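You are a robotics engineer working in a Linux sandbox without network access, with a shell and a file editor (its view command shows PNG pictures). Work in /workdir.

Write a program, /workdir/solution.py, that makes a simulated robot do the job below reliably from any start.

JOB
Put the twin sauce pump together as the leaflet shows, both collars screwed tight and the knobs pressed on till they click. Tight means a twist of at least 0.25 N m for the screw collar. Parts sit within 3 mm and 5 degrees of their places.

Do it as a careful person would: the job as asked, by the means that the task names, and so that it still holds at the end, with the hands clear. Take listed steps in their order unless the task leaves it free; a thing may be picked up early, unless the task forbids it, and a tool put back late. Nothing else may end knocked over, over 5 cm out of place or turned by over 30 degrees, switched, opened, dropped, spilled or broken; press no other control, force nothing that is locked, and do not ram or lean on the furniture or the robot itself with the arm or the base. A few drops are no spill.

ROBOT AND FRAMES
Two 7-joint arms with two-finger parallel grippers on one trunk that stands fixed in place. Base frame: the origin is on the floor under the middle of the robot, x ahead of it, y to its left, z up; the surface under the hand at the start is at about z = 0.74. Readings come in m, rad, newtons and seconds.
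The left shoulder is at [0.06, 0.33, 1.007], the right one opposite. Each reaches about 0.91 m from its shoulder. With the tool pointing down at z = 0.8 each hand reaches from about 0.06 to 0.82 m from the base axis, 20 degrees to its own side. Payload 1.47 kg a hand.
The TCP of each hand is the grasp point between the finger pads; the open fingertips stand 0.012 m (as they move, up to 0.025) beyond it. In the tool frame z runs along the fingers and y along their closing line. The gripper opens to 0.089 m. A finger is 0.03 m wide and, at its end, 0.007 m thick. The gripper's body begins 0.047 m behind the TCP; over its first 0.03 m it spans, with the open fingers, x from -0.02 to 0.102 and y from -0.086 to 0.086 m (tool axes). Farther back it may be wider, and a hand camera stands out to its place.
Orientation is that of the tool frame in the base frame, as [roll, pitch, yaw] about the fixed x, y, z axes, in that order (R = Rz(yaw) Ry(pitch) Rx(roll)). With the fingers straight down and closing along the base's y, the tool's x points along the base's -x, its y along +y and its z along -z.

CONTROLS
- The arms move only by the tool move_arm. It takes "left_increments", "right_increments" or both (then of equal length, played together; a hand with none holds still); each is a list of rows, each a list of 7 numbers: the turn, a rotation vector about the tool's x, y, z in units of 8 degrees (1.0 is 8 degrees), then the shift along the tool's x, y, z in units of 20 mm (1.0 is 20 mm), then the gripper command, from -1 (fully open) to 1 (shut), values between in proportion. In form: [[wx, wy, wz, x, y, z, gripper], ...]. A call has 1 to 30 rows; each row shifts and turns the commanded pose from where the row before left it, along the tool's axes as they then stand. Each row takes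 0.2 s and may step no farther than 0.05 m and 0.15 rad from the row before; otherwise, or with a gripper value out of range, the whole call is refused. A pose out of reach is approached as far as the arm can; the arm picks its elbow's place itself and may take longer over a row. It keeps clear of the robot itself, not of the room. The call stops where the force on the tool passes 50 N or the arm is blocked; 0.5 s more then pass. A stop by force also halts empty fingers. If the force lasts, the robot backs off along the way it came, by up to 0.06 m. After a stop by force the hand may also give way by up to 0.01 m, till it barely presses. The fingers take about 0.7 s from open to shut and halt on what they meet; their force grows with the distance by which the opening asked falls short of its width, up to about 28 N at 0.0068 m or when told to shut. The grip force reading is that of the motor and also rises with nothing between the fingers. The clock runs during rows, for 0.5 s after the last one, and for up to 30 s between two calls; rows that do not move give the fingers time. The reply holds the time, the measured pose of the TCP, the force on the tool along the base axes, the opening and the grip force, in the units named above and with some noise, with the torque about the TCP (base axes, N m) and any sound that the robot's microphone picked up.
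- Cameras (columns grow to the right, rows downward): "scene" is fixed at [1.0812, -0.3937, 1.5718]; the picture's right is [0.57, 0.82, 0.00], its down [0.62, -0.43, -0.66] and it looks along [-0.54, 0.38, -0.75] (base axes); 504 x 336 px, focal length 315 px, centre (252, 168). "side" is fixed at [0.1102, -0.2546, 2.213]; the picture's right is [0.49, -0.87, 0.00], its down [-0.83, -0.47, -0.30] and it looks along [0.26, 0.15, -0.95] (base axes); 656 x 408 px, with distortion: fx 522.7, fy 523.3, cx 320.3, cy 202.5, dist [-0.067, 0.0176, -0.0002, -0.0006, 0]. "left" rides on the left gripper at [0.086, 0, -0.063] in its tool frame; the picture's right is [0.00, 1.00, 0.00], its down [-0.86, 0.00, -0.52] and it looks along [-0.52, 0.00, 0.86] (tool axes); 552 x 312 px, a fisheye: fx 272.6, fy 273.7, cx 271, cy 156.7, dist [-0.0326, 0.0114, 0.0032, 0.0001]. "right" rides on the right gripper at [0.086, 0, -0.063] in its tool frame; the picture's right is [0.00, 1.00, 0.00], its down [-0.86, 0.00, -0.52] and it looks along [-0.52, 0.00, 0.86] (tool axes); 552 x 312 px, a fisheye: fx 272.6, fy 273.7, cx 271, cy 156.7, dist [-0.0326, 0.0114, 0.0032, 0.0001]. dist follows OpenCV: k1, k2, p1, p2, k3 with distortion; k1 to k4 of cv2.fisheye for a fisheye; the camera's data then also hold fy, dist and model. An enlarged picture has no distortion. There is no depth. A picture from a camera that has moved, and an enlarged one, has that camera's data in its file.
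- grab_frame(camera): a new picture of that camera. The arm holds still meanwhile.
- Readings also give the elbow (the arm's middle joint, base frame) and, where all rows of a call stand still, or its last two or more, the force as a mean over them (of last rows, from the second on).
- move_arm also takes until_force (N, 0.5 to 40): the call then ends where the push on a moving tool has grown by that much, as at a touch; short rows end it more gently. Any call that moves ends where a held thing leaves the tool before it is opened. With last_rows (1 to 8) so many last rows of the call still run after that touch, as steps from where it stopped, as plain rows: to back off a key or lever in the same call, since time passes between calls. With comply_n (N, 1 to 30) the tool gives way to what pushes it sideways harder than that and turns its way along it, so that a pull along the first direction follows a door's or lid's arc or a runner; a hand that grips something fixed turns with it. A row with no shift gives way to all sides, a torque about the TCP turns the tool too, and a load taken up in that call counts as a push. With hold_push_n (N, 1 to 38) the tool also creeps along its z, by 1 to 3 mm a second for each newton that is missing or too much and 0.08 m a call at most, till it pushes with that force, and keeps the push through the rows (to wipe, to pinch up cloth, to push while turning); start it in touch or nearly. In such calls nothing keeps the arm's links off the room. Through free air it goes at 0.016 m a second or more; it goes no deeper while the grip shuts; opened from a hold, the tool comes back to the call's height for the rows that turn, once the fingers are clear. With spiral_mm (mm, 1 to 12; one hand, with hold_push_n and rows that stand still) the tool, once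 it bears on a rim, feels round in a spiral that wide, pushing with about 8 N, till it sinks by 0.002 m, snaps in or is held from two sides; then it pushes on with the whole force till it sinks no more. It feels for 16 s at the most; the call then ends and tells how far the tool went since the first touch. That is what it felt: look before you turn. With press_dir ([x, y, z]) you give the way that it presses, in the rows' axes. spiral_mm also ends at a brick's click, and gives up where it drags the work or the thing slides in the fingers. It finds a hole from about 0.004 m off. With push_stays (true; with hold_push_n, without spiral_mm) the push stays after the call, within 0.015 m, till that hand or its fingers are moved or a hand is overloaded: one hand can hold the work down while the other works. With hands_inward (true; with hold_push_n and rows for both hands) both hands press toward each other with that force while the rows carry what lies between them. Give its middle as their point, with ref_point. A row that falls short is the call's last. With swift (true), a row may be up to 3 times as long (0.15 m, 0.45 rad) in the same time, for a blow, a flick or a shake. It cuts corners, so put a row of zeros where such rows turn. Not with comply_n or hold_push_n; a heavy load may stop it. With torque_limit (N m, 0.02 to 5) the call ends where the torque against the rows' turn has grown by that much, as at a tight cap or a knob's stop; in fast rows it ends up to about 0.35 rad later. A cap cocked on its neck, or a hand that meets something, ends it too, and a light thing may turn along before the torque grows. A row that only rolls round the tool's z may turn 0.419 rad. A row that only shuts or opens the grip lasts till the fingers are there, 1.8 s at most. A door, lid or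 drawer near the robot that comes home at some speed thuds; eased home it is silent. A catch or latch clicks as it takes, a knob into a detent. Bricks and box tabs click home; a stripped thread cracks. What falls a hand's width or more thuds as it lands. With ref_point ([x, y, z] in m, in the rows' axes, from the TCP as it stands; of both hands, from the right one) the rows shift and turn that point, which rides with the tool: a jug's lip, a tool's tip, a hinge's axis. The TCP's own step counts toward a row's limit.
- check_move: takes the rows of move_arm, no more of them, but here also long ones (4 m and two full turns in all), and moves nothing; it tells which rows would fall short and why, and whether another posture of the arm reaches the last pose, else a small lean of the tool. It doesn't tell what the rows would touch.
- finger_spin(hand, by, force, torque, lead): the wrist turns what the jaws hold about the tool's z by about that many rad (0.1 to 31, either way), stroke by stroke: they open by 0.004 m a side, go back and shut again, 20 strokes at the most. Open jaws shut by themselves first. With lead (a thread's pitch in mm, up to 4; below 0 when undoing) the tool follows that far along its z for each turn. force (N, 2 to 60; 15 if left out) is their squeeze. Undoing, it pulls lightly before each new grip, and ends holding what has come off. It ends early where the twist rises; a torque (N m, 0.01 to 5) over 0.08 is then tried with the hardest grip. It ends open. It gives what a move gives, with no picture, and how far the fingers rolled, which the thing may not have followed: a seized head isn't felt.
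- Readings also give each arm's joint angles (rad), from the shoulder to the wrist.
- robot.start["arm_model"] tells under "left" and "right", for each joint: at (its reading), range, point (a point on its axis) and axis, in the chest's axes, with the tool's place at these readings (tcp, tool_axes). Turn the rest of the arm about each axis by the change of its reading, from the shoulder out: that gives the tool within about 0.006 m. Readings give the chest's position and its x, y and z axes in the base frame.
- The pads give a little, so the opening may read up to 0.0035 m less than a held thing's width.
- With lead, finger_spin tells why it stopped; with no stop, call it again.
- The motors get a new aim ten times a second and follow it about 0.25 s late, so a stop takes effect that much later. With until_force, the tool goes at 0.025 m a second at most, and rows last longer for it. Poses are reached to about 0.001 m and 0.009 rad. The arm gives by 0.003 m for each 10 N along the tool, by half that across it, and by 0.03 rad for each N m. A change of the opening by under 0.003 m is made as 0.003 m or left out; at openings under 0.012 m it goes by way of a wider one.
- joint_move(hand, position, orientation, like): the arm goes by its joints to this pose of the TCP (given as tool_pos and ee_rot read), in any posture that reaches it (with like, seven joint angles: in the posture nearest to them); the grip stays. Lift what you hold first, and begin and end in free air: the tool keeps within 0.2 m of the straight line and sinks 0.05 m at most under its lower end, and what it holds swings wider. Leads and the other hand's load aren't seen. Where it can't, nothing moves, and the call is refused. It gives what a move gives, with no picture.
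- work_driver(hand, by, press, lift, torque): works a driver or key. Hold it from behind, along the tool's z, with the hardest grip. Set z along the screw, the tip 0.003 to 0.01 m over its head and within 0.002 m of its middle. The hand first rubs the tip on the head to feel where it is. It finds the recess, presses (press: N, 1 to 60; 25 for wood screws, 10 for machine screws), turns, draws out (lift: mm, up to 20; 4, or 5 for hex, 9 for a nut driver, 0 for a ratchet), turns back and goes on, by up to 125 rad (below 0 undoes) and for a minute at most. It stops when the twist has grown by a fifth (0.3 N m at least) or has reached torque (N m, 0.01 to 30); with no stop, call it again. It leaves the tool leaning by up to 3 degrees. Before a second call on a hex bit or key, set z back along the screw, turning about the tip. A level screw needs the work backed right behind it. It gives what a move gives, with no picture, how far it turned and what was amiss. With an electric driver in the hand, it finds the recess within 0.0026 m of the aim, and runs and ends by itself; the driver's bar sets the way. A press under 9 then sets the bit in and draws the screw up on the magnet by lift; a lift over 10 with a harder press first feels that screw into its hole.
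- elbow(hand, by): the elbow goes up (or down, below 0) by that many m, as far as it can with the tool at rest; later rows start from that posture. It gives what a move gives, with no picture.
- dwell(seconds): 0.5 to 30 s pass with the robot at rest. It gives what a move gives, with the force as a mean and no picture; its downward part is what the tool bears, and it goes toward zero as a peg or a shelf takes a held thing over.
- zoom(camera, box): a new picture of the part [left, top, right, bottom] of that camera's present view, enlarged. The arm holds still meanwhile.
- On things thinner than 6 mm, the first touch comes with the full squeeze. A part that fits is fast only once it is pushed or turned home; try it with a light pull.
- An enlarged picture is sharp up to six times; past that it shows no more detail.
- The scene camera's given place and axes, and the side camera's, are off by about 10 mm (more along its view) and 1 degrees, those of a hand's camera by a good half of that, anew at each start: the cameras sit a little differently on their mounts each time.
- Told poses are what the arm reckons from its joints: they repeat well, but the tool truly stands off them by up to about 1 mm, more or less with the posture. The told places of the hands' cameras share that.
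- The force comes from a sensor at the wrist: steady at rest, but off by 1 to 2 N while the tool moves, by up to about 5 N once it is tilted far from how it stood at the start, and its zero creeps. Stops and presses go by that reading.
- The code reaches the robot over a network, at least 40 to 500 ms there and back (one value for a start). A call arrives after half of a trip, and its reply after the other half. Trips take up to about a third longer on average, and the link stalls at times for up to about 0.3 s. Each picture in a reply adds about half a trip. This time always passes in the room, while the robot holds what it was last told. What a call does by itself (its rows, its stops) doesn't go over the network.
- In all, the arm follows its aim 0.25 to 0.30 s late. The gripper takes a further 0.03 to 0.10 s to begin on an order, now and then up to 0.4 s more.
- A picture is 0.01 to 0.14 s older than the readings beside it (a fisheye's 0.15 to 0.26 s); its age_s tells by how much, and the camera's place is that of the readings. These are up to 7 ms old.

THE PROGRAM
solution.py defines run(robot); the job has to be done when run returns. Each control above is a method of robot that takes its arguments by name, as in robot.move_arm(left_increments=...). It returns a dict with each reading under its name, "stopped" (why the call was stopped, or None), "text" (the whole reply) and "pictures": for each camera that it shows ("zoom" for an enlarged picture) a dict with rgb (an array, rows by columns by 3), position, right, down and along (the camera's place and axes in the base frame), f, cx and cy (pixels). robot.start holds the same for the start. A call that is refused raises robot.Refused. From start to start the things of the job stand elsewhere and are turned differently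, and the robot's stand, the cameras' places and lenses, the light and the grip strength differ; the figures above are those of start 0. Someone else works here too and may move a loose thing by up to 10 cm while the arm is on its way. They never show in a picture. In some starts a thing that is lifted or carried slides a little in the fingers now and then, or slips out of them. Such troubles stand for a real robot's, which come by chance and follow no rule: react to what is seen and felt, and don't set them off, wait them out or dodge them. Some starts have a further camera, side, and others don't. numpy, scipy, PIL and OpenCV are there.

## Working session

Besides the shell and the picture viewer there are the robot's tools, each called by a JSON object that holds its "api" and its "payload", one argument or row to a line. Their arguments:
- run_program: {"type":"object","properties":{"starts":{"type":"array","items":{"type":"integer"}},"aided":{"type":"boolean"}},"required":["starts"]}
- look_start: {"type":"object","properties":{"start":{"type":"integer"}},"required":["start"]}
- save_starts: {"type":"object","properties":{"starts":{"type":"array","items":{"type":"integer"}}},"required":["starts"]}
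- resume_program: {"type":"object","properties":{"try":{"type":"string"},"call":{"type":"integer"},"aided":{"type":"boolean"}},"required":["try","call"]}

Start 0 reads:
clock: 0.0
left_tool_pos: [0.4267, 0.1786, 1.0537]
left_ee_rot: [-3.142, 0.0, -3.141]
left_ft_force: [0.0, 0.0, 0.0]
left_ft_torque: [0.0, 0.0, 0.0]
left_opening: 0.089
left_finger_force: 0.0
left_joint angles: [0.686, -0.29, -0.255, 2.079, -0.073, 1.344, -2.683]
left_elbow: [0.0411, 0.3622, 1.302]
right_tool_pos: [0.4434, -0.131, 0.9972]
right_ee_rot: [3.141, 0.0, -3.14]
right_ft_force: [0.0, 0.0, 0.0]
right_ft_torque: [0.0, 0.0, 0.0]
right_opening: 0.089
right_finger_force: 0.0
right_joint angles: [0.923, -0.157, -0.419, 2.11, -0.07, 1.178, -2.608]
right_elbow: [0.0779, -0.3419, 1.3039]
chest position: [-0.0, -0.0, 1.0068]
chest axes: [[1.0, 0.0, 0.0], [0.0, 1.0, 0.0], [0.0, 0.0, 1.0]]
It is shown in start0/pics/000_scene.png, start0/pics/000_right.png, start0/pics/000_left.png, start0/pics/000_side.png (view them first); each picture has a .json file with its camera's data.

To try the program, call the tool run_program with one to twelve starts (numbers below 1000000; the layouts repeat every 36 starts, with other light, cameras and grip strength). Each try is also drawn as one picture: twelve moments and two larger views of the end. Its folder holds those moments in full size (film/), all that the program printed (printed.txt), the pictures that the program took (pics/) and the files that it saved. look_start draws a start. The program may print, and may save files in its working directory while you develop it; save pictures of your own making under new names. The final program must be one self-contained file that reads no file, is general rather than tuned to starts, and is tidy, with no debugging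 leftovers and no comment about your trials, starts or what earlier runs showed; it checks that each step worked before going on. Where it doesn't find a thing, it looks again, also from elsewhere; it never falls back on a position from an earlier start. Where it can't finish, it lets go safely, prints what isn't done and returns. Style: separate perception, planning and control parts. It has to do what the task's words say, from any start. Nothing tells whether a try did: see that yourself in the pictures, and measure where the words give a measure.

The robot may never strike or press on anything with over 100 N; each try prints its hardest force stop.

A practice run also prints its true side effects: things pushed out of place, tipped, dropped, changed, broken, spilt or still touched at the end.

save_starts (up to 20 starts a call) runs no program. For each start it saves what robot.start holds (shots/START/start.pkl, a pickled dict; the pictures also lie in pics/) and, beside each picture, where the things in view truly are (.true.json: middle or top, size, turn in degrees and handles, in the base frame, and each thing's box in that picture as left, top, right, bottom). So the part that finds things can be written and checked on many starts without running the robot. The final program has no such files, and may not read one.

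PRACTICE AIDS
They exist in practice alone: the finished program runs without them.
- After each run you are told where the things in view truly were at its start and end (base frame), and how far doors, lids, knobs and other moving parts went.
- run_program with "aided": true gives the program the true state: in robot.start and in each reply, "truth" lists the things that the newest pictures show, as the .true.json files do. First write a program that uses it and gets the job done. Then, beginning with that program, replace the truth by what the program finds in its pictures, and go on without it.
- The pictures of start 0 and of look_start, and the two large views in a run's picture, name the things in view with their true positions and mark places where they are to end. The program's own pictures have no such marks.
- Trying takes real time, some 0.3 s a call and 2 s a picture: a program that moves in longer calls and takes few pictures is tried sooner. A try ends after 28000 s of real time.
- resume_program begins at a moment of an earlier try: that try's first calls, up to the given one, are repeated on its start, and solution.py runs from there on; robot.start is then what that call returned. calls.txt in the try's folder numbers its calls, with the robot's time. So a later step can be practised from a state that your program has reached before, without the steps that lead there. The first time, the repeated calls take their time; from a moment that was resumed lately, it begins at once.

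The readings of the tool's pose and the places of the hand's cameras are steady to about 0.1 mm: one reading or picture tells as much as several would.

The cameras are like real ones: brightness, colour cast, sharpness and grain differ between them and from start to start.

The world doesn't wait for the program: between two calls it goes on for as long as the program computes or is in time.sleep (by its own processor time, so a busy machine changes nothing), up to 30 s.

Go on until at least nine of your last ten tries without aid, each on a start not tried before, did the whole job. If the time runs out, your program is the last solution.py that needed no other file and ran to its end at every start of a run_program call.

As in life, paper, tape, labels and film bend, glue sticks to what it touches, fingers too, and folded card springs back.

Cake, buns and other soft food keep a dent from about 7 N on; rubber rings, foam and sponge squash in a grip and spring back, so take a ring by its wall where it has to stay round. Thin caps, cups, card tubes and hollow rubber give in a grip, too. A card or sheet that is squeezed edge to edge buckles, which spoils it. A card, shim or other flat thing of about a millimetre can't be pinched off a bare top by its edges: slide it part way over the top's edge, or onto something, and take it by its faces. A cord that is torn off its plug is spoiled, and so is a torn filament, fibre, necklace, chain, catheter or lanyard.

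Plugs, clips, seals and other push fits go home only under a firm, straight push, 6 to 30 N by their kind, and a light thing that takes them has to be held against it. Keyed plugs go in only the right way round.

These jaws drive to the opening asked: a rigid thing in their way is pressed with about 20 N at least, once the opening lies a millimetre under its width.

```bash
cd /workdir; ls -laR . | head -60; for f in start0/pics/*.json; do echo $f; cat $f; echo; done; nproc; free -g; python3 -c "import cv2, scipy, numpy; print(cv2.__version__, scipy.__version__, numpy.__version__)"
```

```text
.:
total 16
drwxr-xr-x  4 agent agent 4096 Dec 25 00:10 .
drwxr-xr-x 22 root  root  4096 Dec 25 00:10 ..
drwxr-xr-x  2 agent agent 4096 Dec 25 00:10 pics
drwxr-xr-x  3 agent agent 4096 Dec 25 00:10 start0

./pics:
total 8
drwxr-xr-x 2 agent agent 4096 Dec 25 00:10 .
drwxr-xr-x 4 agent agent 4096 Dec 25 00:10 ..

./start0:
total 12
drwxr-xr-x 3 agent agent 4096 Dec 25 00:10 .
drwxr-xr-x 4 agent agent 4096 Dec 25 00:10 ..
drwxr-xr-x 2 agent agent 4096 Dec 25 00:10 pics

./start0/pics:
total 1176
drwxr-xr-x 2 agent agent   4096 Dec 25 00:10 .
drwxr-xr-x 3 agent agent   4096 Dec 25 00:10 ..
-rw-r--r-- 1 agent agent    270 Jan  1  1970 000_left.json
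-rw-r--r-- 1 agent agent 269518 Jan  1  1970 000_left.png
-rw-r--r-- 1 agent agent    267 Jan  1  1970 000_right.json
-rw-r--r-- 1 agent agent 272833 Jan  1  1970 000_right.png
-rw-r--r-- 1 agent agent    198 Jan  1  1970 000_scene.json
-rw-r--r-- 1 agent agent 265384 Jan  1  1970 000_scene.png
-rw-r--r-- 1 agent agent    275 Jan  1  1970 000_side.json
-rw-r--r-- 1 agent agent 367276 Jan  1  1970 000_side.png
start0/pics/000_left.json
{"position": [0.3404, 0.1785, 1.1173], "right": [0.0017, 1.0, 0.0003], "down": [0.857, -0.0016, 0.5153], "along": [0.5153, -0.0007, -0.857], "f": 272.6, "cx": 271.0, "cy": 156.7, "fy": 273.7, "dist": [-0.0326, 0.0114, 0.0032, 0.0001], "model": "fisheye", "age_s": 0.167}
start0/pics/000_right.json
{"position": [0.3574, -0.131, 1.0602], "right": [-0.0005, 1.0, -0.0], "down": [0.8565, 0.0004, 0.516], "along": [0.516, 0.0003, -0.8565], "f": 272.6, "cx": 271.0, "cy": 156.7, "fy": 273.7, "dist": [-0.0326, 0.0114, 0.0032, 0.0001], "model": "fisheye", "age_s": 0.241}
start0/pics/000_scene.json
{"position": [1.0812, -0.3937, 1.5718], "right": [0.5749, 0.8182, 0.0], "down": [0.6151, -0.4322, -0.6595], "along": [-0.5396, 0.3792, -0.7517], "f": 315.4, "cx": 252.0, "cy": 168.0, "age_s": 0.099}
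start0/pics/000_side.json
{"position": [0.1102, -0.2546, 2.213], "right": [0.4934, -0.8698, 0.0], "down": [-0.8307, -0.4712, -0.2966], "along": [0.258, 0.1464, -0.955], "f": 522.7, "cx": 320.3, "cy": 202.5, "fy": 523.3, "dist": [-0.067, 0.0176, -0.0002, -0.0006, 0], "model": "radial", "age_s": 0.075}
2
               total        used        free      shared  buff/cache   available
Mem:               3           0           3           0           0           3
Swap:              0           0           0
4.12.0 1.16.1 2.3.5
```

View /workdir/start0/pics/000_scene.png

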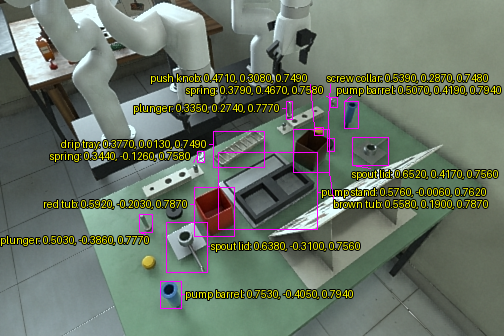

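View /workdir/start0/pics/000_right.png

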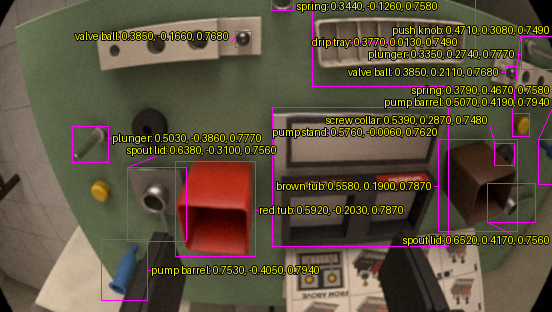

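View /workdir/start0/pics/000_left.png

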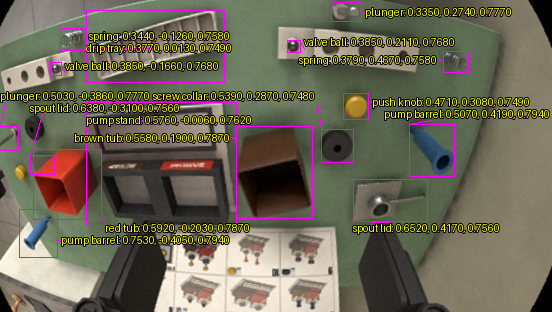

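View /workdir/start0/pics/000_side.png

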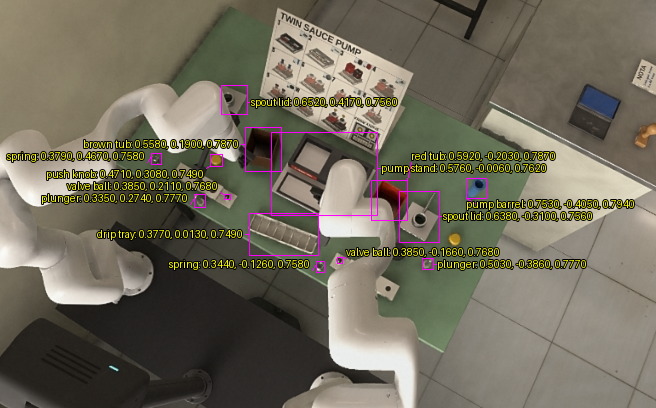

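{"api": "save_starts", "payload": {
  "starts": [0,1,2,3,4,5,6,7,8,9,10,11,12,13,14,15,16,17,18,19]
}}

```text
shots/0: start.pkl, pics/000_scene.true.json, pics/000_right.true.json, pics/000_left.true.json, pics/000_side.true.json
shots/1: start.pkl, pics/000_scene.true.json, pics/000_right.true.json, pics/000_left.true.json, pics/000_side.true.json
shots/2: start.pkl, pics/000_scene.true.json, pics/000_right.true.json, pics/000_left.true.json, pics/000_side.true.json
shots/3: start.pkl, pics/000_scene.true.json, pics/000_right.true.json, pics/000_left.true.json, pics/000_side.true.json
shots/4: start.pkl, pics/000_scene.true.json, pics/000_right.true.json, pics/000_left.true.json, pics/000_side.true.json
shots/5: start.pkl, pics/000_scene.true.json, pics/000_right.true.json, pics/000_left.true.json, pics/000_side.true.json
shots/6: start.pkl, pics/000_scene.true.json, pics/000_right.true.json, pics/000_left.true.json, pics/000_side.true.json
shots/7: start.pkl, pics/000_scene.true.json, pics/000_right.true.json, pics/000_left.true.json, pics/000_side.true.json
shots/8: start.pkl, pics/000_scene.true.json, pics/000_right.true.json, pics/000_left.true.json, pics/000_side.true.json
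shots/9: start.pkl, pics/000_scene.true.json, pics/000_right.true.json, pics/000_left.true.json, pics/000_side.true.json
shots/10: start.pkl, pics/000_scene.true.json, pics/000_right.true.json, pics/000_left.true.json, pics/000_side.true.json
shots/11: start.pkl, pics/000_scene.true.json, pics/000_right.true.json, pics/000_left.true.json, pics/000_side.true.json
shots/12: start.pkl, pics/000_scene.true.json, pics/000_right.true.json, pics/000_left.true.json, pics/000_side.true.json
shots/13: start.pkl, pics/000_scene.true.json, pics/000_right.true.json, pics/000_left.true.json, pics/000_side.true.json
shots/14: start.pkl, pics/000_scene.true.json, pics/000_right.true.json, pics/000_left.true.json, pics/000_side.true.json
shots/15: start.pkl, pics/000_scene.true.json, pics/000_right.true.json, pics/000_left.true.json, pics/000_side.true.json
shots/16: start.pkl, pics/000_scene.true.json, pics/000_right.true.json, pics/000_left.true.json, pics/000_side.true.json
shots/17: start.pkl, pics/000_scene.true.json, pics/000_right.true.json, pics/000_left.true.json, pics/000_side.true.json
shots/18: start.pkl, pics/000_scene.true.json, pics/000_right.true.json, pics/000_left.true.json, pics/000_side.true.json
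shots/19: start.pkl, pics/000_scene.true.json, pics/000_right.true.json, pics/000_left.true.json, pics/000_side.true.json
```

```bash
cd /workdir; ls -R shots | head -40; cat shots/0/pics/*scene.true.json
```

```text
shots:
0
1
10
11
12
13
14
15
16
17
18
19
2
3
4
5
6
7
8
9

shots/0:
pics
start.pkl

shots/0/pics:
000_left.json
000_left.png
000_left.true.json
000_right.json
000_right.png
000_right.true.json
000_scene.json
000_scene.png
000_scene.true.json
000_side.json
000_side.png
000_side.true.json

{"time_s": 0.0, "things": [{"name": "pump stand", "centre": [0.576, -0.006, 0.762], "size": [0.25, 0.205, 0.044], "yaw": -88.0, "tilt": 0, "foot_top_z": [0.74, 0.784], "box": [218, 152, 317, 229]}, {"name": "drip tray", "centre": [0.377, 0.013, 0.749], "size": [0.2, 0.054, 0.018], "yaw": -82.0, "tilt": 0, "foot_top_z": [0.74, 0.758], "box": [213, 131, 264, 167]}, {"name": "red tub", "centre": [0.592, -0.203, 0.787], "size": [0.084, 0.084, 0.095], "yaw": -93.0, "tilt": 0, "foot_top_z": [0.74, 0.835], "box": [194, 187, 234, 236]}, {"name": "spout lid", "centre": [0.652, 0.417, 0.756], "size": [0.088, 0.154, 0.033], "yaw": -174.0, "tilt": 0, "foot_top_z": [0.74, 0.773], "box": [352, 137, 388, 165]}, {"name": "pump barrel", "centre": [0.507, 0.419, 0.794], "size": [0.038, 0.036, 0.108], "yaw": 127.0, "tilt": 0, "foot_top_z": [0.74, 0.848], "box": [344, 101, 358, 128]}, {"name": "valve ball", "centre": [0.385, 0.211, 0.768], "size": [0.016, 0.016, 0.016], "yaw": -90.0, "tilt": 0, "foot_top_z": [0.76, 0.776]}, {"name": "spring", "centre": [0.379, 0.467, 0.758], "size": [0.022, 0.021, 0.036], "yaw": -167.0, "tilt": 0, "foot_top_z": [0.74, 0.776], "box": [330, 97, 337, 107]}, {"name": "plunger", "centre": [0.335, 0.274, 0.777], "size": [0.022, 0.022, 0.075], "yaw": 161.0, "tilt": 0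, "foot_top_z": [0.74, 0.815], "box": [286, 101, 292, 119]}, {"name": "brown tub", "centre": [0.558, 0.19, 0.787], "size": [0.084, 0.084, 0.095], "yaw": -74.0, "tilt": 0, "foot_top_z": [0.74, 0.835], "box": [293, 129, 329, 172]}, {"name": "spout lid", "centre": [0.638, -0.31, 0.756], "size": [0.088, 0.154, 0.033], "yaw": 89.0, "tilt": 0, "foot_top_z": [0.74, 0.773], "box": [166, 222, 207, 272]}, {"name": "pump barrel", "centre": [0.753, -0.405, 0.794], "size": [0.038, 0.036, 0.108], "yaw": -5.0, "tilt": 0, "foot_top_z": [0.74, 0.848], "box": [160, 281, 181, 308]}, {"name": "valve ball", "centre": [0.385, -0.166, 0.768], "size": [0.016, 0.016, 0.016], "yaw": -90.0, "tilt": 0, "foot_top_z": [0.76, 0.776]}, {"name": "spring", "centre": [0.344, -0.126, 0.758], "size": [0.022, 0.021, 0.036], "yaw": -46.0, "tilt": 0, "foot_top_z": [0.74, 0.776], "box": [197, 151, 204, 162]}, {"name": "plunger", "centre": [0.503, -0.386, 0.777], "size": [0.022, 0.022, 0.075], "yaw": 109.0, "tilt": 0, "foot_top_z": [0.74, 0.815], "box": [139, 214, 152, 232]}, {"name": "screw collar", "centre": [0.539, 0.287, 0.748], "size": [0.05, 0.05, 0.017], "yaw": -9.0, "tilt": 0, "foot_top_z": [0.74, 0.757], "box": [327, 138, 334, 151]}, {"name": "push knob", "centre": [0.471, 0.308, 0.749], "size": [0.034, 0.034, 0.019], "yaw": 17.0, "tilt": 0, "foot_top_z": [0.74, 0.759], "box": [314, 127, 323, 135]}]}
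```

{"api": "save_starts", "payload": {
  "starts": [20,21,22,23,24,25,26,27,28,29,30,31,32,33,34,35]
}}

```text
shots/20: start.pkl, pics/000_scene.true.json, pics/000_right.true.json, pics/000_left.true.json, pics/000_side.true.json
shots/21: start.pkl, pics/000_scene.true.json, pics/000_right.true.json, pics/000_left.true.json, pics/000_side.true.json
shots/22: start.pkl, pics/000_scene.true.json, pics/000_right.true.json, pics/000_left.true.json, pics/000_side.true.json
shots/23: start.pkl, pics/000_scene.true.json, pics/000_right.true.json, pics/000_left.true.json, pics/000_side.true.json
shots/24: start.pkl, pics/000_scene.true.json, pics/000_right.true.json, pics/000_left.true.json, pics/000_side.true.json
shots/25: start.pkl, pics/000_scene.true.json, pics/000_right.true.json, pics/000_left.true.json, pics/000_side.true.json
shots/26: start.pkl, pics/000_scene.true.json, pics/000_right.true.json, pics/000_left.true.json, pics/000_side.true.json
shots/27: start.pkl, pics/000_scene.true.json, pics/000_right.true.json, pics/000_left.true.json, pics/000_side.true.json
shots/28: start.pkl, pics/000_scene.true.json, pics/000_right.true.json, pics/000_left.true.json, pics/000_side.true.json
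shots/29: start.pkl, pics/000_scene.true.json, pics/000_right.true.json, pics/000_left.true.json, pics/000_side.true.json
shots/30: start.pkl, pics/000_scene.true.json, pics/000_right.true.json, pics/000_left.true.json, pics/000_side.true.json
shots/31: start.pkl, pics/000_scene.true.json, pics/000_right.true.json, pics/000_left.true.json, pics/000_side.true.json
shots/32: start.pkl, pics/000_scene.true.json, pics/000_right.true.json, pics/000_left.true.json, pics/000_side.true.json
shots/33: start.pkl, pics/000_scene.true.json, pics/000_right.true.json, pics/000_left.true.json, pics/000_side.true.json
shots/34: start.pkl, pics/000_scene.true.json, pics/000_right.true.json, pics/000_left.true.json, pics/000_side.true.json
shots/35: start.pkl, pics/000_scene.true.json, pics/000_right.true.json, pics/000_left.true.json, pics/000_side.true.json
```

```bash
cd /workdir; python3 -c "
import pickle, pprint
s=pickle.load(open('shots/0/start.pkl','rb'))
for k,v in s.items():
    if k=='pictures':
        for c,p in v.items(): print(c,{a:(b if a!='rgb' else b.shape) for a,b in p.items()})
    else: print(k, v)
"
python3 - <<'E'
import json,glob
for s in range(4):
    d={}
    for f in glob.glob(f'/workdir/shots/{s}/pics/*.true.json'):
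        for t in json.load(open(f))['things']:
            d[(t['name'],tuple(t['centre']))]=t
    print(s)
    for k in sorted(d): print('  ',{a:b for a,b in d[k].items() if a!='box'})
E
```

```text
stopped None
text clock: 0.0
left_tool_pos: [0.4267, 0.1786, 1.0537]
left_ee_rot: [-3.142, 0.0, -3.141]
left_ft_force: [0.0, 0.0, 0.0]
left_ft_torque: [0.0, 0.0, 0.0]
left_opening: 0.089
left_finger_force: 0.0
left_joint angles: [0.686, -0.29, -0.255, 2.079, -0.073, 1.344, -2.683]
left_elbow: [0.0411, 0.3622, 1.302]
right_tool_pos: [0.4434, -0.131, 0.9972]
right_ee_rot: [3.141, 0.0, -3.14]
right_ft_force: [0.0, 0.0, 0.0]
right_ft_torque: [0.0, 0.0, 0.0]
right_opening: 0.089
right_finger_force: 0.0
right_joint angles: [0.923, -0.157, -0.419, 2.11, -0.07, 1.178, -2.608]
right_elbow: [0.0779, -0.3419, 1.3039]
chest position: [-0.0, -0.0, 1.0068]
chest axes: [[1.0, 0.0, 0.0], [0.0, 1.0, 0.0], [0.0, 0.0, 1.0]]
clock 0.0
left_tool_pos [0.4267, 0.1786, 1.0537]
left_ee_rot [-3.142, 0.0, -3.141]
left_ft_force [0.0, 0.0, 0.0]
left_ft_torque [0.0, 0.0, 0.0]
left_opening 0.089
left_finger_force 0.0
left_joint angles [0.686, -0.29, -0.255, 2.079, -0.073, 1.344, -2.683]
left_elbow [0.0411, 0.3622, 1.302]
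right_tool_pos [0.4434, -0.131, 0.9972]
right_ee_rot [3.141, 0.0, -3.14]
right_ft_force [0.0, 0.0, 0.0]
right_ft_torque [0.0, 0.0, 0.0]
right_opening 0.089
right_finger_force 0.0
right_joint angles [0.923, -0.157, -0.419, 2.11, -0.07, 1.178, -2.608]
right_elbow [0.0779, -0.3419, 1.3039]
chest position [-0.0, -0.0, 1.0068]
chest axes [[1.0, 0.0, 0.0], [0.0, 1.0, 0.0], [0.0, 0.0, 1.0]]
scene {'position': array([ 1.0812, -0.3937,  1.5718]), 'right': array([0.5749, 0.8182, 0.    ]), 'down': array([ 0.6151, -0.4322, -0.6595]), 'along': array([-0.5396,  0.3792, -0.7517]), 'f': 315.4, 'cx': 252.0, 'cy': 168.0, 'age_s': 0.099, 'rgb': (336, 504, 3)}
right {'position': array([ 0.3574, -0.131 ,  1.0602]), 'right': array([-5.e-04,  1.e+00, -0.e+00]), 'down': array([8.565e-01, 4.000e-04, 5.160e-01]), 'along': array([ 5.160e-01,  3.000e-04, -8.565e-01]), 'f': 272.6, 'cx': 271.0, 'cy': 156.7, 'fy': 273.7, 'dist': array([-0.0326,  0.0114,  0.0032,  0.0001]), 'model': 'fisheye', 'age_s': 0.241, 'rgb': (312, 552, 3)}
left {'position': array([0.3404, 0.1785, 1.1173]), 'right': array([1.7e-03, 1.0e+00, 3.0e-04]), 'down': array([ 0.857 , -0.0016,  0.5153]), 'along': array([ 5.153e-01, -7.000e-04, -8.570e-01]), 'f': 272.6, 'cx': 271.0, 'cy': 156.7, 'fy': 273.7, 'dist': array([-0.0326,  0.0114,  0.0032,  0.0001]), 'model': 'fisheye', 'age_s': 0.167, 'rgb': (312, 552, 3)}
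side {'position': array([ 0.1102, -0.2546,  2.213 ]), 'right': array([ 0.4934, -0.8698,  0.    ]), 'down': array([-0.8307, -0.4712, -0.2966]), 'along': array([ 0.258 ,  0.1464, -0.955 ]), 'f': 522.7, 'cx': 320.3, 'cy': 202.5, 'fy': 523.3, 'dist': array([-0.067 ,  0.0176, -0.0002, -0.0006,  0.    ]), 'model': 'radial', 'age_s': 0.075, 'rgb': (408, 656, 3)}
arm_model {'left': {'at': [0.68574, -0.28955, -0.25412, 2.07904, -0.07295, 1.34425, -2.68344], 'range': [[-3.05433, 3.05433], [-2.02458, 2.05949], [-3.05433, 3.05433], [-0.05236, 3.15905], [-3.05433, 3.05433], [-1.65806, 3.10669], [-3.05433, 3.05433]], 'point': [[0.06, 0.33, 0.0], [0.06, 0.33, 0.0], [-0.0048, 0.383, 0.2808], [0.0413, 0.3624, 0.2953], [0.3587, 0.2121, 0.2936], [0.3587, 0.2121, 0.2936], [0.4268, 0.1784, 0.1965]], 'axis': [[0.0, 0.0, -1.0], [0.6332, 0.774, 0.0], [0.221, -0.1808, -0.9584], [0.4265, 0.9017, -0.0718], [-0.8738, 0.4312, 0.225], [0.4424, 0.8968, -0.0007], [0.0006, 0.0005, 1.0]], 'slides': [False, False, False, False, False, False, False], 'tcp': [0.4267, 0.1783, 0.0467], 'tool_axes': [[-1.0, 0.0001, 0.0006], [0.0001, 1.0, -0.0005], [-0.0006, -0.0005, -1.0]]}, 'right': {'at': [0.9231, -0.15725, -0.41836, 2.10923, -0.06964, 1.17757, -2.60752], 'range': [[-3.05433, 3.05433], [-2.02458, 2.05949], [-3.05433, 3.05433], [-0.05236, 3.15905], [-3.05433, 3.05433], [-1.65806, 3.10669], [-3.05433, 3.05433]], 'point': [[0.06, -0.33, 0.0], [0.06, -0.33, 0.0], [0.0323, -0.3666, 0.2894], [0.0779, -0.3417, 0.2969], [0.3781, -0.1696, 0.2369], [0.3781, -0.1696, 0.2369], [0.4434, -0.1309, 0.1399]], 'axis': [[0.0, 0.0, 1.0], [-0.7975, 0.6033, 0.0], [-0.0945, -0.1249, 0.9877], [-0.4866, 0.8713, 0.0637], [0.7941, 0.4715, -0.3836], [-0.5108, 0.8597, -0.0007], [0.0, -0.0008, -1.0]], 'slides': [False, False, False, False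, False, False, False], 'tcp': [0.4434, -0.131, -0.0099], 'tool_axes': [[-1.0, -0.0021, 0.0001], [-0.0021, 1.0, -0.0008], [0.0, -0.0008, -1.0]]}}
0
   {'name': 'brown tub', 'centre': [0.558, 0.19, 0.787], 'size': [0.084, 0.084, 0.095], 'yaw': -74.0, 'tilt': 0, 'foot_top_z': [0.74, 0.835]}
   {'name': 'drip tray', 'centre': [0.377, 0.013, 0.749], 'size': [0.2, 0.054, 0.018], 'yaw': -82.0, 'tilt': 0, 'foot_top_z': [0.74, 0.758]}
   {'name': 'plunger', 'centre': [0.335, 0.274, 0.777], 'size': [0.022, 0.022, 0.075], 'yaw': 161.0, 'tilt': 0, 'foot_top_z': [0.74, 0.815]}
   {'name': 'plunger', 'centre': [0.503, -0.386, 0.777], 'size': [0.022, 0.022, 0.075], 'yaw': 109.0, 'tilt': 0, 'foot_top_z': [0.74, 0.815]}
   {'name': 'pump barrel', 'centre': [0.507, 0.419, 0.794], 'size': [0.038, 0.036, 0.108], 'yaw': 127.0, 'tilt': 0, 'foot_top_z': [0.74, 0.848]}
   {'name': 'pump barrel', 'centre': [0.753, -0.405, 0.794], 'size': [0.038, 0.036, 0.108], 'yaw': -5.0, 'tilt': 0, 'foot_top_z': [0.74, 0.848]}
   {'name': 'pump stand', 'centre': [0.576, -0.006, 0.762], 'size': [0.25, 0.205, 0.044], 'yaw': -88.0, 'tilt': 0, 'foot_top_z': [0.74, 0.784]}
   {'name': 'push knob', 'centre': [0.471, 0.308, 0.749], 'size': [0.034, 0.034, 0.019], 'yaw': 17.0, 'tilt': 0, 'foot_top_z': [0.74, 0.759]}
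   {'name': 'red tub', 'centre': [0.592, -0.203, 0.787], 'size': [0.084, 0.084, 0.095], 'yaw': -93.0, 'tilt': 0, 'foot_top_z': [0.74, 0.835]}
   {'name': 'screw collar', 'centre': [0.539, 0.287, 0.748], 'size': [0.05, 0.05, 0.017], 'yaw': -9.0, 'tilt': 0, 'foot_top_z': [0.74, 0.757]}
   {'name': 'spout lid', 'centre': [0.638, -0.31, 0.756], 'size': [0.088, 0.154, 0.033], 'yaw': 89.0, 'tilt': 0, 'foot_top_z': [0.74, 0.773]}
   {'name': 'spout lid', 'centre': [0.652, 0.417, 0.756], 'size': [0.088, 0.154, 0.033], 'yaw': -174.0, 'tilt': 0, 'foot_top_z': [0.74, 0.773]}
   {'name': 'spring', 'centre': [0.344, -0.126, 0.758], 'size': [0.022, 0.021, 0.036], 'yaw': -46.0, 'tilt': 0, 'foot_top_z': [0.74, 0.776]}
   {'name': 'spring', 'centre': [0.379, 0.467, 0.758], 'size': [0.022, 0.021, 0.036], 'yaw': -167.0, 'tilt': 0, 'foot_top_z': [0.74, 0.776]}
   {'name': 'valve ball', 'centre': [0.385, -0.166, 0.768], 'size': [0.016, 0.016, 0.016], 'yaw': -90.0, 'tilt': 0, 'foot_top_z': [0.76, 0.776]}
   {'name': 'valve ball', 'centre': [0.385, 0.211, 0.768], 'size': [0.016, 0.016, 0.016], 'yaw': -90.0, 'tilt': 0, 'foot_top_z': [0.76, 0.776]}
1
   {'name': 'brown tub', 'centre': [0.656, 0.186, 0.787], 'size': [0.084, 0.084, 0.095], 'yaw': -85.0, 'tilt': 0, 'foot_top_z': [0.74, 0.835]}
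   {'name': 'drip tray', 'centre': [0.372, -0.038, 0.749], 'size': [0.2, 0.054, 0.018], 'yaw': -84.0, 'tilt': 0, 'foot_top_z': [0.74, 0.758]}
   {'name': 'plunger', 'centre': [0.347, 0.118, 0.777], 'size': [0.022, 0.022, 0.075], 'yaw': -5.0, 'tilt': 0, 'foot_top_z': [0.74, 0.815]}
   {'name': 'plunger', 'centre': [0.448, -0.426, 0.777], 'size': [0.022, 0.022, 0.075], 'yaw': 135.0, 'tilt': 0, 'foot_top_z': [0.74, 0.815]}
   {'name': 'pump barrel', 'centre': [0.394, 0.456, 0.794], 'size': [0.038, 0.036, 0.108], 'yaw': -12.0, 'tilt': 0, 'foot_top_z': [0.74, 0.848]}
   {'name': 'pump barrel', 'centre': [0.78, -0.333, 0.794], 'size': [0.038, 0.036, 0.108], 'yaw': 91.0, 'tilt': 0, 'foot_top_z': [0.74, 0.848]}
   {'name': 'pump stand', 'centre': [0.553, -0.01, 0.762], 'size': [0.25, 0.205, 0.044], 'yaw': -87.0, 'tilt': 0, 'foot_top_z': [0.74, 0.784]}
   {'name': 'push knob', 'centre': [0.57, 0.165, 0.749], 'size': [0.034, 0.034, 0.019], 'yaw': 152.0, 'tilt': 0, 'foot_top_z': [0.74, 0.759]}
   {'name': 'red tub', 'centre': [0.62, -0.25, 0.787], 'size': [0.084, 0.084, 0.095], 'yaw': -87.0, 'tilt': 0, 'foot_top_z': [0.74, 0.835]}
   {'name': 'screw collar', 'centre': [0.487, 0.181, 0.748], 'size': [0.05, 0.05, 0.017], 'yaw': -83.0, 'tilt': 0, 'foot_top_z': [0.74, 0.757]}
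   {'name': 'spout lid', 'centre': [0.577, -0.445, 0.756], 'size': [0.088, 0.154, 0.033], 'yaw': -176.0, 'tilt': 0, 'foot_top_z': [0.74, 0.773]}
   {'name': 'spout lid', 'centre': [0.678, 0.335, 0.756], 'size': [0.088, 0.154, 0.033], 'yaw': -70.0, 'tilt': 0, 'foot_top_z': [0.74, 0.773]}
   {'name': 'spring', 'centre': [0.339, -0.256, 0.758], 'size': [0.022, 0.021, 0.036], 'yaw': -122.0, 'tilt': 0, 'foot_top_z': [0.74, 0.776]}
   {'name': 'spring', 'centre': [0.478, 0.329, 0.758], 'size': [0.022, 0.021, 0.036], 'yaw': 65.0, 'tilt': 0, 'foot_top_z': [0.74, 0.776]}
   {'name': 'valve ball', 'centre': [0.391, 0.18, 0.768], 'size': [0.016, 0.016, 0.016], 'yaw': -96.0, 'tilt': 0, 'foot_top_z': [0.76, 0.776]}
   {'name': 'valve ball', 'centre': [0.392, -0.193, 0.768], 'size': [0.016, 0.016, 0.016], 'yaw': -90.0, 'tilt': 0, 'foot_top_z': [0.76, 0.776]}
2
   {'name': 'brown tub', 'centre': [0.7, 0.219, 0.787], 'size': [0.084, 0.084, 0.095], 'yaw': -76.0, 'tilt': 0, 'foot_top_z': [0.74, 0.835]}
   {'name': 'drip tray', 'centre': [0.435, -0.029, 0.749], 'size': [0.2, 0.054, 0.018], 'yaw': -77.0, 'tilt': 0, 'foot_top_z': [0.74, 0.758]}
   {'name': 'plunger', 'centre': [0.461, -0.335, 0.777], 'size': [0.022, 0.022, 0.075], 'yaw': 180.0, 'tilt': 0, 'foot_top_z': [0.74, 0.815]}
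   {'name': 'plunger', 'centre': [0.511, 0.394, 0.777], 'size': [0.022, 0.022, 0.075], 'yaw': -103.0, 'tilt': 0, 'foot_top_z': [0.74, 0.815]}
   {'name': 'pump barrel', 'centre': [0.503, 0.275, 0.794], 'size': [0.038, 0.036, 0.108], 'yaw': 23.0, 'tilt': 0, 'foot_top_z': [0.74, 0.848]}
   {'name': 'pump barrel', 'centre': [0.603, -0.216, 0.794], 'size': [0.038, 0.036, 0.108], 'yaw': 49.0, 'tilt': 0, 'foot_top_z': [0.74, 0.848]}
   {'name': 'pump stand', 'centre': [0.613, -0.005, 0.762], 'size': [0.25, 0.205, 0.044], 'yaw': -89.0, 'tilt': 0, 'foot_top_z': [0.74, 0.784]}
   {'name': 'push knob', 'centre': [0.44, 0.392, 0.749], 'size': [0.034, 0.034, 0.019], 'yaw': -94.0, 'tilt': 0, 'foot_top_z': [0.74, 0.759]}
   {'name': 'red tub', 'centre': [0.708, -0.25, 0.787], 'size': [0.084, 0.084, 0.095], 'yaw': -123.0, 'tilt': 0, 'foot_top_z': [0.74, 0.835]}
   {'name': 'screw collar', 'centre': [0.517, 0.199, 0.748], 'size': [0.05, 0.05, 0.017], 'yaw': 42.0, 'tilt': 0, 'foot_top_z': [0.74, 0.757]}
   {'name': 'spout lid', 'centre': [0.622, 0.384, 0.756], 'size': [0.088, 0.154, 0.033], 'yaw': 0.0, 'tilt': 0, 'foot_top_z': [0.74, 0.773]}
   {'name': 'spout lid', 'centre': [0.69, -0.411, 0.756], 'size': [0.088, 0.154, 0.033], 'yaw': -160.0, 'tilt': 0, 'foot_top_z': [0.74, 0.773]}
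   {'name': 'spring', 'centre': [0.388, 0.151, 0.758], 'size': [0.022, 0.021, 0.036], 'yaw': -5.0, 'tilt': 0, 'foot_top_z': [0.74, 0.776]}
   {'name': 'spring', 'centre': [0.473, -0.428, 0.758], 'size': [0.022, 0.021, 0.036], 'yaw': -36.0, 'tilt': 0, 'foot_top_z': [0.74, 0.776]}
   {'name': 'valve ball', 'centre': [0.4, -0.23, 0.768], 'size': [0.016, 0.016, 0.016], 'yaw': -88.0, 'tilt': 0, 'foot_top_z': [0.76, 0.776]}
   {'name': 'valve ball', 'centre': [0.435, 0.161, 0.768], 'size': [0.016, 0.016, 0.016], 'yaw': -90.0, 'tilt': 0, 'foot_top_z': [0.76, 0.776]}
3
   {'name': 'brown tub', 'centre': [0.588, 0.233, 0.787], 'size': [0.084, 0.084, 0.095], 'yaw': -172.0, 'tilt': 0, 'foot_top_z': [0.74, 0.835]}
   {'name': 'drip tray', 'centre': [0.378, 0.029, 0.749], 'size': [0.2, 0.054, 0.018], 'yaw': -83.0, 'tilt': 0, 'foot_top_z': [0.74, 0.758]}
   {'name': 'plunger', 'centre': [0.342, 0.252, 0.777], 'size': [0.022, 0.022, 0.075], 'yaw': -55.0, 'tilt': 0, 'foot_top_z': [0.74, 0.815]}
   {'name': 'plunger', 'centre': [0.478, -0.193, 0.777], 'size': [0.022, 0.022, 0.075], 'yaw': -146.0, 'tilt': 0, 'foot_top_z': [0.74, 0.815]}
   {'name': 'pump barrel', 'centre': [0.327, 0.18, 0.794], 'size': [0.038, 0.036, 0.108], 'yaw': 34.0, 'tilt': 0, 'foot_top_z': [0.74, 0.848]}
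   {'name': 'pump barrel', 'centre': [0.538, -0.405, 0.794], 'size': [0.038, 0.036, 0.108], 'yaw': -102.0, 'tilt': 0, 'foot_top_z': [0.74, 0.848]}
   {'name': 'pump stand', 'centre': [0.579, -0.001, 0.762], 'size': [0.25, 0.205, 0.044], 'yaw': -88.0, 'tilt': 0, 'foot_top_z': [0.74, 0.784]}
   {'name': 'push knob', 'centre': [0.717, 0.256, 0.749], 'size': [0.034, 0.034, 0.019], 'yaw': 132.0, 'tilt': 0, 'foot_top_z': [0.74, 0.759]}
   {'name': 'red tub', 'centre': [0.668, -0.233, 0.787], 'size': [0.084, 0.084, 0.095], 'yaw': 8.0, 'tilt': 0, 'foot_top_z': [0.74, 0.835]}
   {'name': 'screw collar', 'centre': [0.483, 0.195, 0.748], 'size': [0.05, 0.05, 0.017], 'yaw': -117.0, 'tilt': 0, 'foot_top_z': [0.74, 0.757]}
   {'name': 'spout lid', 'centre': [0.701, -0.408, 0.756], 'size': [0.088, 0.154, 0.033], 'yaw': -153.0, 'tilt': 0, 'foot_top_z': [0.74, 0.773]}
   {'name': 'spout lid', 'centre': [0.745, 0.359, 0.756], 'size': [0.088, 0.154, 0.033], 'yaw': -104.0, 'tilt': 0, 'foot_top_z': [0.74, 0.773]}
   {'name': 'spring', 'centre': [0.373, 0.387, 0.758], 'size': [0.022, 0.021, 0.036], 'yaw': 41.0, 'tilt': 0, 'foot_top_z': [0.74, 0.776]}
   {'name': 'spring', 'centre': [0.433, -0.253, 0.758], 'size': [0.022, 0.021, 0.036], 'yaw': -166.0, 'tilt': 0, 'foot_top_z': [0.74, 0.776]}
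   {'name': 'valve ball', 'centre': [0.358, -0.208, 0.768], 'size': [0.016, 0.016, 0.016], 'yaw': -82.0, 'tilt': 0, 'foot_top_z': [0.76, 0.776]}
   {'name': 'valve ball', 'centre': [0.388, 0.171, 0.768], 'size': [0.016, 0.016, 0.016], 'yaw': -91.0, 'tilt': 0, 'foot_top_z': [0.76, 0.776]}
```

```bash
cd /workdir; mkdir -p v; python3 - <<'E'
import pickle, numpy as np, cv2
from PIL import Image
s=pickle.load(open('shots/0/start.pkl','rb'))
for c,p in s['pictures'].items():
    im=Image.fromarray(p['rgb']); im=im.resize((im.width*2+im.width//2,im.height*2+im.height//2),Image.LANCZOS); im.save(f'v/s0_{c}.png')
E
cat > solution.py <<'E'
def run(robot):
    r = robot.zoom(camera="side", box=[255, 0, 425, 150])
    print(r["text"])
    for k, p in r["pictures"].items():
        print(k, {a: (b if a != "rgb" else b.shape) for a, b in p.items()})
    robot.zoom(camera="side", box=[260, 0, 350, 80])
    robot.zoom(camera="side", box=[330, 30, 420, 110])
    robot.zoom(camera="side", box=[255, 50, 345, 130])
    robot.zoom(camera="side", box=[315, 70, 405, 150])
    r = robot.zoom(camera="left", box=[150, 210, 350, 312])
    for k, p in r["pictures"].items():
        print(k, {a: (b if a != "rgb" else b.shape) for a, b in p.items()})
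    r = robot.move_arm(left_increments=[[0,0,0,0,0,0,-1]])
    print(r["text"]); print(r.keys(), r["pictures"].keys())
    print([m for m in dir(robot) if not m.startswith("_")])
E
```

```text
(no output)
```

{"api": "run_program", "payload": {
  "starts": [0],
  "aided": true
}}

```text
start 0: the program ran to its end; ended at 6 s after 7 calls; force stops 0; side effects: none; picture: runs/003_start0/film.png
truly, at the start (base frame, m): pump stand middle [0.576, -0.006, 0.762], turned -88.0 degrees; drip tray middle [0.377, 0.013, 0.749], turned -82.0 degrees; red tub middle [0.592, -0.203, 0.787], turned -93.0 degrees; spout lid middle [0.652, 0.417, 0.756], turned -174.0 degrees; pump barrel middle [0.507, 0.419, 0.794], turned 127.0 degrees; valve ball middle [0.385, 0.211, 0.768], turned -90.0 degrees; spring middle [0.379, 0.467, 0.758], turned -167.0 degrees; plunger middle [0.335, 0.274, 0.777], turned 161.0 degrees; brown tub middle [0.558, 0.19, 0.787], turned -74.0 degrees; spout lid middle [0.638, -0.31, 0.756], turned 89.0 degrees; pump barrel middle [0.753, -0.405, 0.794], turned -5.0 degrees; valve ball middle [0.385, -0.166, 0.768], turned -90.0 degrees; spring middle [0.344, -0.126, 0.758], turned -46.0 degrees; plunger middle [0.503, -0.386, 0.777], turned 109.0 degrees; screw collar middle [0.539, 0.287, 0.748], turned -9.0 degrees; push knob middle [0.471, 0.308, 0.749], turned 17.0 degrees
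truly, at the end (base frame, m): pump stand middle [0.576, -0.006, 0.762], turned -88.0 degrees; drip tray middle [0.377, 0.013, 0.749], turned -82.0 degrees; red tub middle [0.592, -0.203, 0.787], turned -93.0 degrees; spout lid middle [0.652, 0.417, 0.756], turned -174.0 degrees; pump barrel middle [0.507, 0.419, 0.794], turned 127.0 degrees; valve ball middle [0.385, 0.211, 0.768], turned -90.0 degrees; spring middle [0.379, 0.467, 0.758], turned -167.0 degrees; plunger middle [0.335, 0.274, 0.777], turned 161.0 degrees; brown tub middle [0.558, 0.19, 0.787], turned -74.0 degrees; spout lid middle [0.638, -0.31, 0.756], turned 89.0 degrees; pump barrel middle [0.753, -0.405, 0.794], turned -5.0 degrees; valve ball middle [0.385, -0.166, 0.768], turned -90.0 degrees; spring middle [0.344, -0.126, 0.758], turned -46.0 degrees; plunger middle [0.503, -0.386, 0.777], turned 109.0 degrees; screw collar middle [0.539, 0.287, 0.748], turned -9.0 degrees; push knob middle [0.471, 0.308, 0.749], turned 17.0 degrees
2.70 times; it has an f, cx and cy of its own
zoom {'position': array([ 0.1102, -0.2546,  2.213 ]), 'right': array([ 0.4934, -0.8698,  0.    ]), 'down': array([-0.8307, -0.4712, -0.2966]), 'along': array([ 0.258 ,  0.1464, -0.955 ]), 'f': 1412.7, 'cx': 273.7, 'cy': 553.3, 'age_s': 0.113, 'rgb': (412, 656, 3)}
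zoom {'position': array([0.3404, 0.1785, 1.1173]), 'right': array([1.7e-03, 1.0e+00, 2.0e-04]), 'down': array([ 0.857 , -0.0016,  0.5153]), 'along': array([ 5.153e-01, -7.000e-04, -8.570e-01]), 'f': 617.9, 'cx': 340.7, 'cy': -3.2, 'age_s': 0.163, 'rgb': (552, 552, 3)}
clock: 5.5
left_tool_pos: [0.4267, 0.1786, 1.0538]
left_ee_rot: [-3.142, 0.0, -3.141]
left_ft_force: [0.0, 0.1, 0.0]
left_mean force: [0.0, -0.04, -0.03]
left_ft_torque: [-0.01, -0.01, 0.0]
left_opening: 0.089
left_finger_force: 0.1
left_joint angles: [0.686, -0.29, -0.255, 2.079, -0.073, 1.344, -2.683]
left_elbow: [0.0411, 0.3622, 1.302]
right_tool_pos: [0.4434, -0.131, 0.9972]
right_ee_rot: [3.141, 0.0, -3.14]
right_ft_force: [0.0, 0.0, 0.0]
right_mean force: [0.02, 0.01, -0.05]
right_ft_torque: [0.0, 0.0, 0.0]
right_opening: 0.089
right_finger_force: 0.0
right_joint angles: [0.923, -0.157, -0.419, 2.108, -0.07, 1.178, -2.608]
right_elbow: [0.0779, -0.3419, 1.3039]
left joints allow a turn about the tool's z of: [0.349, -5.934]
chest position: [-0.0, -0.0, 1.0068]
chest axes: [[1.0, 0.0, 0.0], [0.0, 1.0, 0.0], [0.0, 0.0, 1.0]]
dict_keys(['stopped', 'text', 'clock', 'left_tool_pos', 'left_ee_rot', 'left_ft_force', 'left_mean force', 'left_ft_torque', 'left_opening', 'left_finger_force', 'left_joint angles', 'left_elbow', 'right_tool_pos', 'right_ee_rot', 'right_ft_force', 'right_mean force', 'right_ft_torque', 'right_opening', 'right_finger_force', 'right_joint angles', 'right_elbow', "left joints allow a turn about the tool's z of", 'chest position', 'chest axes', 'truth', 'pictures']) dict_keys([])
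['Refused', 'start']
```

```bash
cd /workdir; ls -R runs/003_start0; cat runs/003_start0/calls.txt
```

```text
runs/003_start0:
calls.txt
film
film.png
pics
printed.txt
solution.py

runs/003_start0/film:
00_0s.png
01_0s.png
02_0s.png
03_5s.png
04_5s.png
05_5s.png
06_5s.png
07_5s.png
08_5s.png
09_6s.png
10_6s.png
11_6s.png

runs/003_start0/pics:
000_left.json
000_left.png
000_right.json
000_right.png
000_scene.json
000_scene.png
000_side.json
000_side.png
001_zoom.json
001_zoom.png
002_zoom.json
002_zoom.png
003_zoom.json
003_zoom.png
004_zoom.json
004_zoom.png
005_zoom.json
005_zoom.png
006_zoom.json
006_zoom.png
1 0.4 s zoom
2 1.1 s zoom
3 1.8 s zoom
4 2.5 s zoom
5 3.3 s zoom
6 4.0 s zoom
7 5.5 s move_arm
```

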